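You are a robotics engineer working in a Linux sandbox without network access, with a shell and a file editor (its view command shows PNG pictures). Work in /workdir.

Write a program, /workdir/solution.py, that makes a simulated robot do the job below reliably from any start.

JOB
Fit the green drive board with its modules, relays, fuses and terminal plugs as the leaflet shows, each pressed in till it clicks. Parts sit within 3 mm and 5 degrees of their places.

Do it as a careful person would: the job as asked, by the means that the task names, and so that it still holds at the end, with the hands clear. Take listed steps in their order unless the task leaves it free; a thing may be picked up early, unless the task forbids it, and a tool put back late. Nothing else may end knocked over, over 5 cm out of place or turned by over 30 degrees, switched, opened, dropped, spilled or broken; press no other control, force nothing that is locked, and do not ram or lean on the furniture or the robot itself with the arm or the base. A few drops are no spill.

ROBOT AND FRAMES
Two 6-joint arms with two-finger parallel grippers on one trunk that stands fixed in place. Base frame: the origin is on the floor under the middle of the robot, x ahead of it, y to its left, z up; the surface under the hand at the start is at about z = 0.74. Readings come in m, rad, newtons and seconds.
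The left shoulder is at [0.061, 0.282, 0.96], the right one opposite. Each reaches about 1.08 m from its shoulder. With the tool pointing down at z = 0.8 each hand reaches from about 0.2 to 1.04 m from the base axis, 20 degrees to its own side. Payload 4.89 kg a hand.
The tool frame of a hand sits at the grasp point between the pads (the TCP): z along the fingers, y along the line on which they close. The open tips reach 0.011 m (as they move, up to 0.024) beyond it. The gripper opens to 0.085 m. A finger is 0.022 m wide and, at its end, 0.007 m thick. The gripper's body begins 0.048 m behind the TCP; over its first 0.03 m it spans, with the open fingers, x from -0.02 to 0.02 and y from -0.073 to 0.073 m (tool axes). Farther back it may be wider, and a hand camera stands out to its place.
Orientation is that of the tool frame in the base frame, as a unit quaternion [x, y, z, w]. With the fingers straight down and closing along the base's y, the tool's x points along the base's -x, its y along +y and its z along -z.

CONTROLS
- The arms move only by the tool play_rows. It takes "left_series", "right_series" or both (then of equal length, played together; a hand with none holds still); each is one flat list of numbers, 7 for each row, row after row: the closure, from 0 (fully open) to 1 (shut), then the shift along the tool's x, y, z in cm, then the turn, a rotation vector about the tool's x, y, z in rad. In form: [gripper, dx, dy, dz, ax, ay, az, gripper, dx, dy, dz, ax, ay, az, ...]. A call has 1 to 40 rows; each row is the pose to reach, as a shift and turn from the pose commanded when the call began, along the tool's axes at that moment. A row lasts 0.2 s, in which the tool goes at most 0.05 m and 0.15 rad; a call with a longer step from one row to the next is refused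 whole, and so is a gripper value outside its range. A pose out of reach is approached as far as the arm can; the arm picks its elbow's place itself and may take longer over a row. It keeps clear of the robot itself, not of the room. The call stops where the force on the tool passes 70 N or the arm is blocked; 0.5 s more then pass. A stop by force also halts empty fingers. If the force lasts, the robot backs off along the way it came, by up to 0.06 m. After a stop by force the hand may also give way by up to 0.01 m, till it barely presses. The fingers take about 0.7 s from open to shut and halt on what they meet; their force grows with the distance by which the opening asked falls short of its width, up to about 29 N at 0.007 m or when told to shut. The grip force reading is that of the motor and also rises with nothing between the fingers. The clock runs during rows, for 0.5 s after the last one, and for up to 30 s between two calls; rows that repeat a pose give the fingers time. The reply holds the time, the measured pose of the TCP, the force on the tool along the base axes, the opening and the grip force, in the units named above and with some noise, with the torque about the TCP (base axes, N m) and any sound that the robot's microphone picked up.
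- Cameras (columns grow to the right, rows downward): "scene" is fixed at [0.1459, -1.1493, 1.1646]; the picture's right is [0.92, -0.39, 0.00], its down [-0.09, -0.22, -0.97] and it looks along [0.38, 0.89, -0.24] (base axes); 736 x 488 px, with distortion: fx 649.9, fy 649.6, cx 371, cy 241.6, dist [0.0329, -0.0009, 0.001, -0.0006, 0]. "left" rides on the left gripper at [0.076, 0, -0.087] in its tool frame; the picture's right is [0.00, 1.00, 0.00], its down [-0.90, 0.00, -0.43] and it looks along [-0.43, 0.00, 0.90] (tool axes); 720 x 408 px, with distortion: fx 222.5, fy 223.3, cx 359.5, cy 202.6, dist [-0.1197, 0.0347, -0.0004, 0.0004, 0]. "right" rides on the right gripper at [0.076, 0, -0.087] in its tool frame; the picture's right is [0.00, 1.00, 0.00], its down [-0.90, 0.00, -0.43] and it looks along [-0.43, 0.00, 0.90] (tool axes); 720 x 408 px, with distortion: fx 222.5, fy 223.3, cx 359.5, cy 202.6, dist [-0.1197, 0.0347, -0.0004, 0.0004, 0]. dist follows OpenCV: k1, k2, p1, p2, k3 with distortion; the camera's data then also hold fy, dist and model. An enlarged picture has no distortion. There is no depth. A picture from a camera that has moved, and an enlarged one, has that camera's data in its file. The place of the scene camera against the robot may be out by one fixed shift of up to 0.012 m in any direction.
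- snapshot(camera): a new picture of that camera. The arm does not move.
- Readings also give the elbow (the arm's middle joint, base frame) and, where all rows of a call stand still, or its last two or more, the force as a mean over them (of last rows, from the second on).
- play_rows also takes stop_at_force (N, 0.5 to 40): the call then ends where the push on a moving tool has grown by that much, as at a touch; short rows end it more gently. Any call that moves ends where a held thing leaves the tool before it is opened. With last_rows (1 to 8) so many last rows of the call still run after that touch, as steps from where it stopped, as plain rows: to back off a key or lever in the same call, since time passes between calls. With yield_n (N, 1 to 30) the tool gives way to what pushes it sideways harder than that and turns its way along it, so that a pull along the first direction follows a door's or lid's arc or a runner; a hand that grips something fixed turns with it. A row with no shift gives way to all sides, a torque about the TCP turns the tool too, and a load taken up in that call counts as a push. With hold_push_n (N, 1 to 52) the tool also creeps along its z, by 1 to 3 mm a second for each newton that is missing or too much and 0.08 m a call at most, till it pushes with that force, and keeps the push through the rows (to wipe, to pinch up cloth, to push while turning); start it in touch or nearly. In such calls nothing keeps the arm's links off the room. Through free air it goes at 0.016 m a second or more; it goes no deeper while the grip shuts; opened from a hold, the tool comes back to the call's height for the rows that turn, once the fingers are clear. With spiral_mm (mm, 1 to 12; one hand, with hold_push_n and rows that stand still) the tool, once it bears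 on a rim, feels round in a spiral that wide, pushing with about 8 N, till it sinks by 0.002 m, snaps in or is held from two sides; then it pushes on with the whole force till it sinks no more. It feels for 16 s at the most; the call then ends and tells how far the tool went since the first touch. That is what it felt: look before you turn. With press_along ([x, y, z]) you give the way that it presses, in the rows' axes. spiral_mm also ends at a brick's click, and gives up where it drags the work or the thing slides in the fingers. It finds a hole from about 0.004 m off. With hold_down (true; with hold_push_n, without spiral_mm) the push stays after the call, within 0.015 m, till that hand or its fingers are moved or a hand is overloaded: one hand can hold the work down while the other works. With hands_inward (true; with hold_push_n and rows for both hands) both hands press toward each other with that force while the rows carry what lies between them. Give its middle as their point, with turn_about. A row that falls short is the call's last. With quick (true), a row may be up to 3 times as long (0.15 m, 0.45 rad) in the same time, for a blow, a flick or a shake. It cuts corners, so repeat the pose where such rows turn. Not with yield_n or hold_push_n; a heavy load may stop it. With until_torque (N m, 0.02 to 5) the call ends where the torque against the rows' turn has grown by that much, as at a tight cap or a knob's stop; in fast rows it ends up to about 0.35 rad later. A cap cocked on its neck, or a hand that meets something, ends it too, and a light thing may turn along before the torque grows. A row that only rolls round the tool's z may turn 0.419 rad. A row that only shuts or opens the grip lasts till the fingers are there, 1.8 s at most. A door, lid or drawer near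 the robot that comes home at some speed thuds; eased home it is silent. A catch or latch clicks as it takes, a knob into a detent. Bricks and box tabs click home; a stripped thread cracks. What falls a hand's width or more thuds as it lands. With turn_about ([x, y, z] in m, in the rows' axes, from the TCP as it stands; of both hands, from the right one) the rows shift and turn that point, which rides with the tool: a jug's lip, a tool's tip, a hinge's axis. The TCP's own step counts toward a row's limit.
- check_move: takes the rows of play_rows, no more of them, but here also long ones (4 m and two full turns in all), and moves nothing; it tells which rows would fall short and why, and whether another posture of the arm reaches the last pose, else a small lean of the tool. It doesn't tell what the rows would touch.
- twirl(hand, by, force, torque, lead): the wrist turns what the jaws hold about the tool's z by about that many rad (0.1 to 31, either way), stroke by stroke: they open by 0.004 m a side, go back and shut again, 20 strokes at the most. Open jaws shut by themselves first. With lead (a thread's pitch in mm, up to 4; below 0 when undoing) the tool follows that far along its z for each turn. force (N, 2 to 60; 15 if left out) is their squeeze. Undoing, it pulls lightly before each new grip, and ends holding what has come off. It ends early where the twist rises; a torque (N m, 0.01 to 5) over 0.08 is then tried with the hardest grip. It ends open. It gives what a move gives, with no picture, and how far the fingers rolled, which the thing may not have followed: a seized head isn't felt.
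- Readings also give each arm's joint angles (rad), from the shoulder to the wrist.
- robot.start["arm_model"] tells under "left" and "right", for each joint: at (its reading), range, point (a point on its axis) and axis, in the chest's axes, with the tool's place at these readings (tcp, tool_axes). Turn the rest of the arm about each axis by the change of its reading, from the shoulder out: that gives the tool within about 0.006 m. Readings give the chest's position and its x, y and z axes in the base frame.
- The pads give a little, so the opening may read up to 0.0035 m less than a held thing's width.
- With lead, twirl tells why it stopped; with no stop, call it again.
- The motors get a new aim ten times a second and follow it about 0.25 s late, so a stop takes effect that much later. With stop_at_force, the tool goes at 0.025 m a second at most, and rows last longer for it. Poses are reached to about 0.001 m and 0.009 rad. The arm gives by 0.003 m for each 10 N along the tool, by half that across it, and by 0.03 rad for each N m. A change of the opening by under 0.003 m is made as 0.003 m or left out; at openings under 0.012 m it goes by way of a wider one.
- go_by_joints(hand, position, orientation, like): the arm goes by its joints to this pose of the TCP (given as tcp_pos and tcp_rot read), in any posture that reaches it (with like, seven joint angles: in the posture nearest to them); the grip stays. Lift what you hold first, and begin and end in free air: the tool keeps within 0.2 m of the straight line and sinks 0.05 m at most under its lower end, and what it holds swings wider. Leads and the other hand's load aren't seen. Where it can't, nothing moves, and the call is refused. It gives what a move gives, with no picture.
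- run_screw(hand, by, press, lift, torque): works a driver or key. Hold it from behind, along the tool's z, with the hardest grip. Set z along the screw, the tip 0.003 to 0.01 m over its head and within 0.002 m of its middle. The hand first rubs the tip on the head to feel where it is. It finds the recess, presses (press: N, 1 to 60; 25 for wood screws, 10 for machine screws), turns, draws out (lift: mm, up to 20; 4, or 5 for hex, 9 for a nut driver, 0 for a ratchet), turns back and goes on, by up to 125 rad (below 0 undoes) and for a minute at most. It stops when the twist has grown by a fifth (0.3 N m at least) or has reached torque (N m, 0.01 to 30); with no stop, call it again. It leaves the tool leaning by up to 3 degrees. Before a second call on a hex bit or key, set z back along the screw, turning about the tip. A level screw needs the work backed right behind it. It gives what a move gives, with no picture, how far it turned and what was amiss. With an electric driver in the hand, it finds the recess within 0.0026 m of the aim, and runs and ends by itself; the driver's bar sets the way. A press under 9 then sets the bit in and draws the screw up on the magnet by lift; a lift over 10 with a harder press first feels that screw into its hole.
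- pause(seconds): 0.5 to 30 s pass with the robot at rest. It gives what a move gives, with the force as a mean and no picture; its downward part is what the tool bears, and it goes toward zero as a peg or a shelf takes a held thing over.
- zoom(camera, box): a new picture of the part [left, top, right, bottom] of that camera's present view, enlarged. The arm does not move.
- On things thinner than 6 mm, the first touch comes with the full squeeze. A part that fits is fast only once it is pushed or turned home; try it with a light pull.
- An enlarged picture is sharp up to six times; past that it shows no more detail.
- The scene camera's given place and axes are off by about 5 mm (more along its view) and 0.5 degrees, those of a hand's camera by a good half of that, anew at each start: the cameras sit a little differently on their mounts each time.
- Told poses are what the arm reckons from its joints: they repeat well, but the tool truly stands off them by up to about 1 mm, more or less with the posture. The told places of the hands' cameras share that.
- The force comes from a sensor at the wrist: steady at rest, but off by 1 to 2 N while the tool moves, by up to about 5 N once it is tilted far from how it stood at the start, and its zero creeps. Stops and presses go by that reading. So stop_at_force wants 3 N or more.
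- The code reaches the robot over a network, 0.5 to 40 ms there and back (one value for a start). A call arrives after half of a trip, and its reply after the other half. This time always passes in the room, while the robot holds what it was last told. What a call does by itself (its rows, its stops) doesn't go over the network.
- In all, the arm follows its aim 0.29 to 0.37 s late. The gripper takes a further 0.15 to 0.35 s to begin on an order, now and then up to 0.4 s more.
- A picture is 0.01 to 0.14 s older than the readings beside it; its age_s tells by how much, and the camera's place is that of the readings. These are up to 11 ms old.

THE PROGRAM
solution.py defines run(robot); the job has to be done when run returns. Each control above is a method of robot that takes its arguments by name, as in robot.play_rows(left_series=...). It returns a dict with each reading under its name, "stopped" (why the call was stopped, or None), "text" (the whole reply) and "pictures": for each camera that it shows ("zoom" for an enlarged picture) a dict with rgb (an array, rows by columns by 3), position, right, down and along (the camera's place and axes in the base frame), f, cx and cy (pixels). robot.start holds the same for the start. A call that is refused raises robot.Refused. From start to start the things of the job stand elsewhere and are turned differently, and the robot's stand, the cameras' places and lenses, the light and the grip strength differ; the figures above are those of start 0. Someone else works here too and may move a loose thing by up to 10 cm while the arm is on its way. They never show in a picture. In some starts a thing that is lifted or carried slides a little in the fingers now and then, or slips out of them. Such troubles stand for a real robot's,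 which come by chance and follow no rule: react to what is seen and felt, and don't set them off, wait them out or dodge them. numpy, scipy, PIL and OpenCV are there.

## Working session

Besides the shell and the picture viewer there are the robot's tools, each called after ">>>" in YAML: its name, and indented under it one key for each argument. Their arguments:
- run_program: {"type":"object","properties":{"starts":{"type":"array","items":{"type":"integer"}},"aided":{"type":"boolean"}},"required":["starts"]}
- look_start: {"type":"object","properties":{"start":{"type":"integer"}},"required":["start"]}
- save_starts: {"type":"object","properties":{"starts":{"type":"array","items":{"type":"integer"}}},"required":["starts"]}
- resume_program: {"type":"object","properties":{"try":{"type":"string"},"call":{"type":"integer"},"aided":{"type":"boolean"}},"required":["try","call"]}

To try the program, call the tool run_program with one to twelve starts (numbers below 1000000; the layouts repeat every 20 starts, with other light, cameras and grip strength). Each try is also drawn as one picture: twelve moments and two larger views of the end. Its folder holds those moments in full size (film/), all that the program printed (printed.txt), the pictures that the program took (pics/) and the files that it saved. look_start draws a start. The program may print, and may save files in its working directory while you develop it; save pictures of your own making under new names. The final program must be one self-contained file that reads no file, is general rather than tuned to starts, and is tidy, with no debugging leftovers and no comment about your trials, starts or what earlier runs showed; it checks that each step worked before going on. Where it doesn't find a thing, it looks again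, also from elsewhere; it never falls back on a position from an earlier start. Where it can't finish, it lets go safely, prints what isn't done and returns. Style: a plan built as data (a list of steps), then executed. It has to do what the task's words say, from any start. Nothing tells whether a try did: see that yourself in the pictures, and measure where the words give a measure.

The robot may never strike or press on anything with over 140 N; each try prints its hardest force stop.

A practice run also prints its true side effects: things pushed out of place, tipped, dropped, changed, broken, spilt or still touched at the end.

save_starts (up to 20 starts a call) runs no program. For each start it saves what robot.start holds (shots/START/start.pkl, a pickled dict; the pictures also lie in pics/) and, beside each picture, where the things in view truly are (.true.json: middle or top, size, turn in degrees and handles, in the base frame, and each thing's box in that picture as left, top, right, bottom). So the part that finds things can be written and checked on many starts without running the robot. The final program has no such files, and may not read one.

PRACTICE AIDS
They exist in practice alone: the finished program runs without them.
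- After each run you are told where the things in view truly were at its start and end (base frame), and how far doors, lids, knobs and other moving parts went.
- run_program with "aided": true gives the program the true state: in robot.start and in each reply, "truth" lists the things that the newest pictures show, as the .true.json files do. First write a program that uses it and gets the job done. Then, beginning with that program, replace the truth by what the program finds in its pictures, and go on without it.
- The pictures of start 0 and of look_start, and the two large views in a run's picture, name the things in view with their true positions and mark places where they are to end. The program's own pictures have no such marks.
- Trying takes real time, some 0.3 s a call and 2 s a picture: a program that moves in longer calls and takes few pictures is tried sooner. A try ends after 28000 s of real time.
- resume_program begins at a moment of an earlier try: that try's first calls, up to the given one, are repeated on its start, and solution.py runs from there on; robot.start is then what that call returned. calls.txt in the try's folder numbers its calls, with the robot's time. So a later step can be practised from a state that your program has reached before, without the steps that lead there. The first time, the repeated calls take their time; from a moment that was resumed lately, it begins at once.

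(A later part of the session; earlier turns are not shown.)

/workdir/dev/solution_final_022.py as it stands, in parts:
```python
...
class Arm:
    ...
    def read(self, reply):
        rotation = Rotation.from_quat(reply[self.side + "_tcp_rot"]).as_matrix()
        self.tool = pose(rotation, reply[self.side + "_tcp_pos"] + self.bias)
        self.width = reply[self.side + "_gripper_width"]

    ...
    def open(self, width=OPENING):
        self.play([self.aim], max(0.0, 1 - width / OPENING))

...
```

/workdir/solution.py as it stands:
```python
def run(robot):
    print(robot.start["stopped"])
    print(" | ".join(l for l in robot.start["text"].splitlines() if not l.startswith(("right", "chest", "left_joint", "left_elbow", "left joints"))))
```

>>> resume_program:
  try: "022_start111"
  call: 150
  aided: true

```text
start 111: the program ran to its end; ended at 327 s after 0 calls; force stops 1, the hardest at 70 N; side effects: db radio is still touched; picture: runs/027_start111/film.png
truly, at the start (base frame, m): drive board middle [0.438, 0.097, 0.754], turned -91.0 degrees; bridge module middle [0.55, 0.299, 0.753], turned -49.0 degrees; bridge module middle [0.586, 0.002, 0.753], turned -14.0 degrees; controller module middle [0.644, 0.37, 0.749], turned -156.0 degrees; converter module middle [0.483, -0.183, 0.75], turned 24.0 degrees; radio module middle [0.555, 0.183, 0.749], turned 103.0 degrees; grey relay middle [0.611, 0.1, 0.753], turned -171.0 degrees; grey relay middle [0.357, -0.111, 0.753], turned -46.0 degrees; yellow fuse middle [0.637, 0.163, 0.744], turned 110.0 degrees; pink fuse middle [0.622, -0.231, 0.744], turned 82.0 degrees; green terminal plug middle [0.695, 0.193, 0.747], turned 24.0 degrees; green terminal plug middle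 [0.556, -0.076, 0.747], turned 31.0 degrees; orange terminal plug middle [0.556, 0.087, 0.747], turned 65.0 degrees; black post sleeve middle [0.65, 0.465, 0.759], turned -90.0 degrees; brass thumb nut middle [0.565, 0.46, 0.747], turned -90.0 degrees; green axle collar middle [0.495, 0.48, 0.749], turned -90.0 degrees
truly, at the end (base frame, m): drive board middle [0.438, 0.097, 0.754], turned -91.0 degrees; bridge module middle [0.55, 0.299, 0.753], turned -49.0 degrees; bridge module middle [0.586, 0.002, 0.753], turned -14.0 degrees; controller module middle [0.393, 0.167, 0.769], turned -90.0 degrees; converter module middle [0.392, 0.102, 0.769], turned -91.0 degrees; radio module middle [0.392, 0.052, 0.784], turned -90.0 degrees; grey relay middle [0.611, 0.1, 0.753], turned -171.0 degrees; grey relay middle [0.357, -0.111, 0.753], turned -46.0 degrees; yellow fuse middle [0.637, 0.163, 0.744], turned 110.0 degrees; pink fuse middle [0.622, -0.231, 0.744], turned 82.0 degrees; green terminal plug middle [0.695, 0.193, 0.747], turned 24.0 degrees; green terminal plug middle [0.556, -0.076, 0.747], turned 31.0 degrees; orange terminal plug middle [0.556, 0.087, 0.747], turned 65.0 degrees; fuse stand middle [0.66, -0.115, 0.747], turned -90.0 degrees; black banana plug middle [0.528, -0.466, 0.747], turned -90.0 degrees; blue banana plug middle [0.528, -0.747, 0.747], turned -90.0 degrees
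stopped in row 12 (left hand): the force on the tool passed its limit at 70 N (the readings are from after the stop); the commanded pose is now the measured one
time: 327.3 | left_tcp_pos: [0.3925, 0.0518, 0.798] | left_tcp_rot: [0.002, 1.0, 0.001, -0.001] | left_force: [-1.0, -0.1, 2.6] | left_moment: [0.14, -0.08, 0.02] | left_gripper_width: 0.0181 | left_gripper_force: 37.5 | stops so far: 1, the hardest at 70 N | stopped in row 12 (left hand): the force on the tool passed its limit at 70 N (the readings are from after the stop); the commanded pose is now the measured one
```

>>> resume_program:
  try: "022_start111"
  call: 173
  aided: true

```text
start 111: the program ran to its end; ended at 365 s after 0 calls; force stops 0; side effects: db radio is still touched; picture: runs/028_start111/film.png
truly, at the start (base frame, m): drive board middle [0.438, 0.097, 0.754], turned -91.0 degrees; bridge module middle [0.55, 0.299, 0.753], turned -49.0 degrees; bridge module middle [0.586, 0.002, 0.753], turned -14.0 degrees; controller module middle [0.644, 0.37, 0.749], turned -156.0 degrees; converter module middle [0.483, -0.183, 0.75], turned 24.0 degrees; radio module middle [0.555, 0.183, 0.749], turned 103.0 degrees; grey relay middle [0.611, 0.1, 0.753], turned -171.0 degrees; grey relay middle [0.357, -0.111, 0.753], turned -46.0 degrees; yellow fuse middle [0.637, 0.163, 0.744], turned 110.0 degrees; pink fuse middle [0.622, -0.231, 0.744], turned 82.0 degrees; green terminal plug middle [0.695, 0.193, 0.747], turned 24.0 degrees; green terminal plug middle [0.556, -0.076, 0.747], turned 31.0 degrees; orange terminal plug middle [0.556, 0.087, 0.747], turned 65.0 degrees; black post sleeve middle [0.65, 0.465, 0.759], turned -90.0 degrees; brass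 thumb nut middle [0.565, 0.46, 0.747], turned -90.0 degrees; green axle collar middle [0.495, 0.48, 0.749], turned -90.0 degrees
truly, at the end (base frame, m): drive board middle [0.438, 0.097, 0.754], turned -91.0 degrees; bridge module middle [0.55, 0.299, 0.753], turned -49.0 degrees; bridge module middle [0.586, 0.002, 0.753], turned -14.0 degrees; controller module middle [0.393, 0.167, 0.769], turned -90.0 degrees; converter module middle [0.392, 0.102, 0.769], turned -91.0 degrees; radio module middle [0.455, -0.095, 0.82], turned -134.0 degrees; grey relay middle [0.611, 0.1, 0.753], turned -171.0 degrees; grey relay middle [0.357, -0.111, 0.753], turned -46.0 degrees; yellow fuse middle [0.637, 0.163, 0.744], turned 110.0 degrees; pink fuse middle [0.622, -0.231, 0.744], turned 82.0 degrees; green terminal plug middle [0.695, 0.193, 0.747], turned 24.0 degrees; green terminal plug middle [0.556, -0.076, 0.747], turned 31.0 degrees; orange terminal plug middle [0.556, 0.087, 0.747], turned 65.0 degrees; fuse stand middle [0.66, -0.115, 0.747], turned -90.0 degrees; black banana plug middle [0.528, -0.466, 0.747], turned -90.0 degrees; blue banana plug middle [0.528, -0.747, 0.747], turned -90.0 degrees
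None
time: 364.9 | left_tcp_pos: [0.4561, -0.0951, 0.8398] | left_tcp_rot: [0.425, 0.905, -0.003, -0.006] | left_force: [-0.6, -0.2, -0.5] | left_mean force: [-0.56, -0.6, -0.26] | left_moment: [0.03, -0.07, 0.0] | left_gripper_width: 0.008 | left_gripper_force: 37.6 | stops so far: 1, the hardest at 70 N
```

>>> resume_program:
  try: "022_start111"
  call: 175
  aided: true

```text
start 111: the program ran to its end; ended at 370 s after 0 calls; force stops 0; side effects: db radio is still touched; picture: runs/029_start111/film.png
truly, at the start (base frame, m): drive board middle [0.438, 0.097, 0.754], turned -91.0 degrees; bridge module middle [0.55, 0.299, 0.753], turned -49.0 degrees; bridge module middle [0.586, 0.002, 0.753], turned -14.0 degrees; controller module middle [0.644, 0.37, 0.749], turned -156.0 degrees; converter module middle [0.483, -0.183, 0.75], turned 24.0 degrees; radio module middle [0.555, 0.183, 0.749], turned 103.0 degrees; grey relay middle [0.611, 0.1, 0.753], turned -171.0 degrees; grey relay middle [0.357, -0.111, 0.753], turned -46.0 degrees; yellow fuse middle [0.637, 0.163, 0.744], turned 110.0 degrees; pink fuse middle [0.622, -0.231, 0.744], turned 82.0 degrees; green terminal plug middle [0.695, 0.193, 0.747], turned 24.0 degrees; green terminal plug middle [0.556, -0.076, 0.747], turned 31.0 degrees; orange terminal plug middle [0.556, 0.087, 0.747], turned 65.0 degrees; black post sleeve middle [0.65, 0.465, 0.759], turned -90.0 degrees; brass thumb nut middle [0.565, 0.46, 0.747], turned -90.0 degrees; green axle collar middle [0.495, 0.48, 0.749], turned -90.0 degrees
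truly, at the end (base frame, m): drive board middle [0.438, 0.097, 0.754], turned -91.0 degrees; bridge module middle [0.55, 0.299, 0.753], turned -49.0 degrees; bridge module middle [0.586, 0.002, 0.753], turned -14.0 degrees; controller module middle [0.393, 0.167, 0.769], turned -90.0 degrees; converter module middle [0.392, 0.102, 0.769], turned -91.0 degrees; radio module middle [0.41, 0.295, 0.827], turned -140.0 degrees; grey relay middle [0.611, 0.1, 0.753], turned -171.0 degrees; grey relay middle [0.357, -0.111, 0.753], turned -46.0 degrees; yellow fuse middle [0.637, 0.163, 0.744], turned 110.0 degrees; pink fuse middle [0.622, -0.231, 0.744], turned 82.0 degrees; green terminal plug middle [0.695, 0.193, 0.747], turned 24.0 degrees; green terminal plug middle [0.556, -0.076, 0.747], turned 31.0 degrees; orange terminal plug middle [0.556, 0.087, 0.747], turned 65.0 degrees; green axle collar middle [0.495, 0.48, 0.749], turned -90.0 degrees; brass thumb nut middle [0.565, 0.46, 0.747], turned -90.0 degrees; brass thumb nut middle [0.57, 0.525, 0.747], turned -90.0 degrees
None
time: 370.4 | left_tcp_pos: [0.4101, 0.2946, 0.8408] | left_tcp_rot: [0.425, 0.905, 0.002, -0.001] | left_force: [-0.2, -0.6, -0.4] | left_mean force: [-0.18, -0.23, -0.39] | left_moment: [0.08, -0.04, 0.0] | left_gripper_width: 0.0181 | left_gripper_force: 37.6 | stops so far: 1, the hardest at 70 N
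```

>>> resume_program:
  try: "022_start111"
  call: 178
  aided: true

```text
start 111: the program ran to its end; ended at 374 s after 0 calls; force stops 0; side effects: none; picture: runs/030_start111/film.png
truly, at the start (base frame, m): drive board middle [0.438, 0.097, 0.754], turned -91.0 degrees; bridge module middle [0.55, 0.299, 0.753], turned -49.0 degrees; bridge module middle [0.586, 0.002, 0.753], turned -14.0 degrees; controller module middle [0.644, 0.37, 0.749], turned -156.0 degrees; converter module middle [0.483, -0.183, 0.75], turned 24.0 degrees; radio module middle [0.555, 0.183, 0.749], turned 103.0 degrees; grey relay middle [0.611, 0.1, 0.753], turned -171.0 degrees; grey relay middle [0.357, -0.111, 0.753], turned -46.0 degrees; yellow fuse middle [0.637, 0.163, 0.744], turned 110.0 degrees; pink fuse middle [0.622, -0.231, 0.744], turned 82.0 degrees; green terminal plug middle [0.695, 0.193, 0.747], turned 24.0 degrees; green terminal plug middle [0.556, -0.076, 0.747], turned 31.0 degrees; orange terminal plug middle [0.556, 0.087, 0.747], turned 65.0 degrees; black post sleeve middle [0.65, 0.465, 0.759], turned -90.0 degrees; brass thumb nut middle [0.565, 0.46, 0.747], turned -90.0 degrees; green axle collar middle [0.495, 0.48, 0.749], turned -90.0 degrees
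truly, at the end (base frame, m): drive board middle [0.438, 0.097, 0.754], turned -91.0 degrees; bridge module middle [0.55, 0.299, 0.753], turned -49.0 degrees; bridge module middle [0.586, 0.002, 0.753], turned -14.0 degrees; controller module middle [0.393, 0.167, 0.769], turned -90.0 degrees; converter module middle [0.392, 0.102, 0.769], turned -91.0 degrees; radio module middle [0.41, 0.296, 0.758], turned -140.0 degrees; grey relay middle [0.611, 0.1, 0.753], turned -171.0 degrees; grey relay middle [0.357, -0.111, 0.753], turned -46.0 degrees; yellow fuse middle [0.637, 0.163, 0.744], turned 110.0 degrees; pink fuse middle [0.622, -0.231, 0.744], turned 82.0 degrees; green terminal plug middle [0.695, 0.193, 0.747], turned 24.0 degrees; green terminal plug middle [0.556, -0.076, 0.747], turned 31.0 degrees; orange terminal plug middle [0.556, 0.087, 0.747], turned 65.0 degrees; green axle collar middle [0.495, 0.48, 0.749], turned -90.0 degrees; brass thumb nut middle [0.565, 0.46, 0.747], turned -90.0 degrees; yellow axle collar middle [0.5, 0.54, 0.744], turned -90.0 degrees
None
time: 374.0 | left_tcp_pos: [0.4102, 0.2946, 0.8506] | left_tcp_rot: [0.425, 0.905, 0.002, -0.001] | left_force: [-0.3, -0.6, -0.7] | left_mean force: [-0.28, -0.75, -0.75] | left_moment: [0.1, -0.03, -0.01] | left_gripper_width: 0.0853 | left_gripper_force: 0.1 | stops so far: 1, the hardest at 70 N
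```

```bash
cd /workdir && grep -n -E "^(PRESS_FORCES|FEELERS|ARM_GIVE|ATTEMPTS|MARGINS|OPENING)" dev/solution_final_022.py; grep -n -A14 "def free_spots" dev/solution_final_022.py; grep -n -A12 "def use" dev/solution_final_022.py; sed -n 165,184p runs/022_start111/calls.txt
```

```text
376:OPENING = 0.0852
907:MARGINS = ((2, 1.5 * MM), (0, 0.7 * MM), (-3, 0.0))  # kept from clutter (in cells) and from known things, widest first
1412:ATTEMPTS = 14  # moves and mishaps allowed for one part
1413:PRESS_FORCES = (28, 40)
1414:ARM_GIVE = 0.6 * MM  # for each newton, at the most
1415:FEELERS = (0.0, 0.0, -1.4 * MM, 1.4 * MM)  # how far to the side a part is offered to its place, try by try
1316:    def free_spots(self, near):
1317-        """A few roomy places on the bench, on the way from near to the board."""
1318-        points = grid(np.arange(0.38, 0.86, 0.015), np.arange(-0.5, 0.45, 0.015), [TABLE])
1319-        room = self.room[cells(points)]
1320-        cost = norm(points - near) + 0.6 * norm(points - self.board.frame[:3, 3]) + 6 * np.maximum(0.075 - room, 0)
1321-        cost[room < 0.04] = np.inf
1322-        spots = []
1323-        while len(spots) < 3 and np.isfinite(cost.min()):
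1324-            spots.append(points[cost.argmin()])
1325-            cost[norm(points - spots[-1]) < 0.1] = np.inf
1326-        return spots
1327-
1328-    def gap(self, arm, tool, width, heights):
1329-        """The widest of the gaps with which the open hand fits there, or 0."""
1330-        if not (arm.fits(tool, width + GAPS[-1], heights) and arm.fits(tool, width, self.heights)):
1449:    def use(self, arm):
1450-        """Parks the other arm."""
1451-        if arm is not self.arms[0]:
1452-            self.arms.reverse()
1453-        other = self.arms[1]
1454-        if norm(other.tool[:3, 3] - other.park[:3, 3]) > 0.02:
1455-            other.travel(other.park, self.heights())
1456-        return arm
1457-
1458-    def look(self, target, size, distance=0.2, slant=radians(10), turned=0.0, sight=radians(10), arms=None, load=None):
1459-        """Brings a camera over the target and takes a picture."""
1460-        heights = self.heights()
1461-        for arm in arms or sorted(self.arms, key=lambda arm: -arm.sign * target[1] - 0.15 * (arm is self.arms[0])):
165 350.6 s play_rows
166 352.3 s play_rows
167 352.3 s zoom
168 352.9 s zoom
169 354.6 s play_rows
170 357.1 s play_rows
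171 360.1 s play_rows
172 361.6 s play_rows
173 364.1 s play_rows
174 365.6 s play_rows
175 369.7 s play_rows
176 371.4 s play_rows
177 372.6 s play_rows
178 374.5 s play_rows
179 376.6 s play_rows
180 376.6 s zoom
181 380.9 s play_rows
182 380.9 s zoom
183 390.7 s play_rows
184 395.6 s play_rows
```

```bash
cd /workdir && cp dev/solution_final_022.py solution.py && md5sum solution.py runs/022_start119/solution.py runs/021_start100/solution.py && python3 -c "import ast;ast.parse(open('solution.py').read());print('parses')" && grep -nE "^(import|from) " solution.py && cat runs/021_start1*/printed.txt runs/022_start1*/printed.txt | sed 's/^[^:]*: \(the .*\)/\1/; s/^fitted:.*/fitted/' | sort | uniq -c
```

```text
1a4f2fffdf8e4ec9a3d57d9396691fc7  solution.py
1a4f2fffdf8e4ec9a3d57d9396691fc7  runs/022_start119/solution.py
1a4f2fffdf8e4ec9a3d57d9396691fc7  runs/021_start100/solution.py
parses
7:from collections import namedtuple
8:from contextlib import suppress
9:from functools import cached_property, lru_cache
10:from itertools import islice, product
11:from math import acos, asin, atan2, cos, hypot, pi, radians, sin, sqrt
13:import cv2
14:import numpy as np
15:from numpy.lib.stride_tricks import sliding_window_view
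16:from scipy.optimize import least_squares
17:from scipy.spatial import ConvexHull
18:from scipy.spatial.transform import Rotation
    240 fitted
      5 the fingers did not close on the part as expected
      3 the part does not go into its place in the board
      2 the part does not go into its place in the fuse stand
      3 the part is not where it was
     13 the part slipped out of the fingers
```

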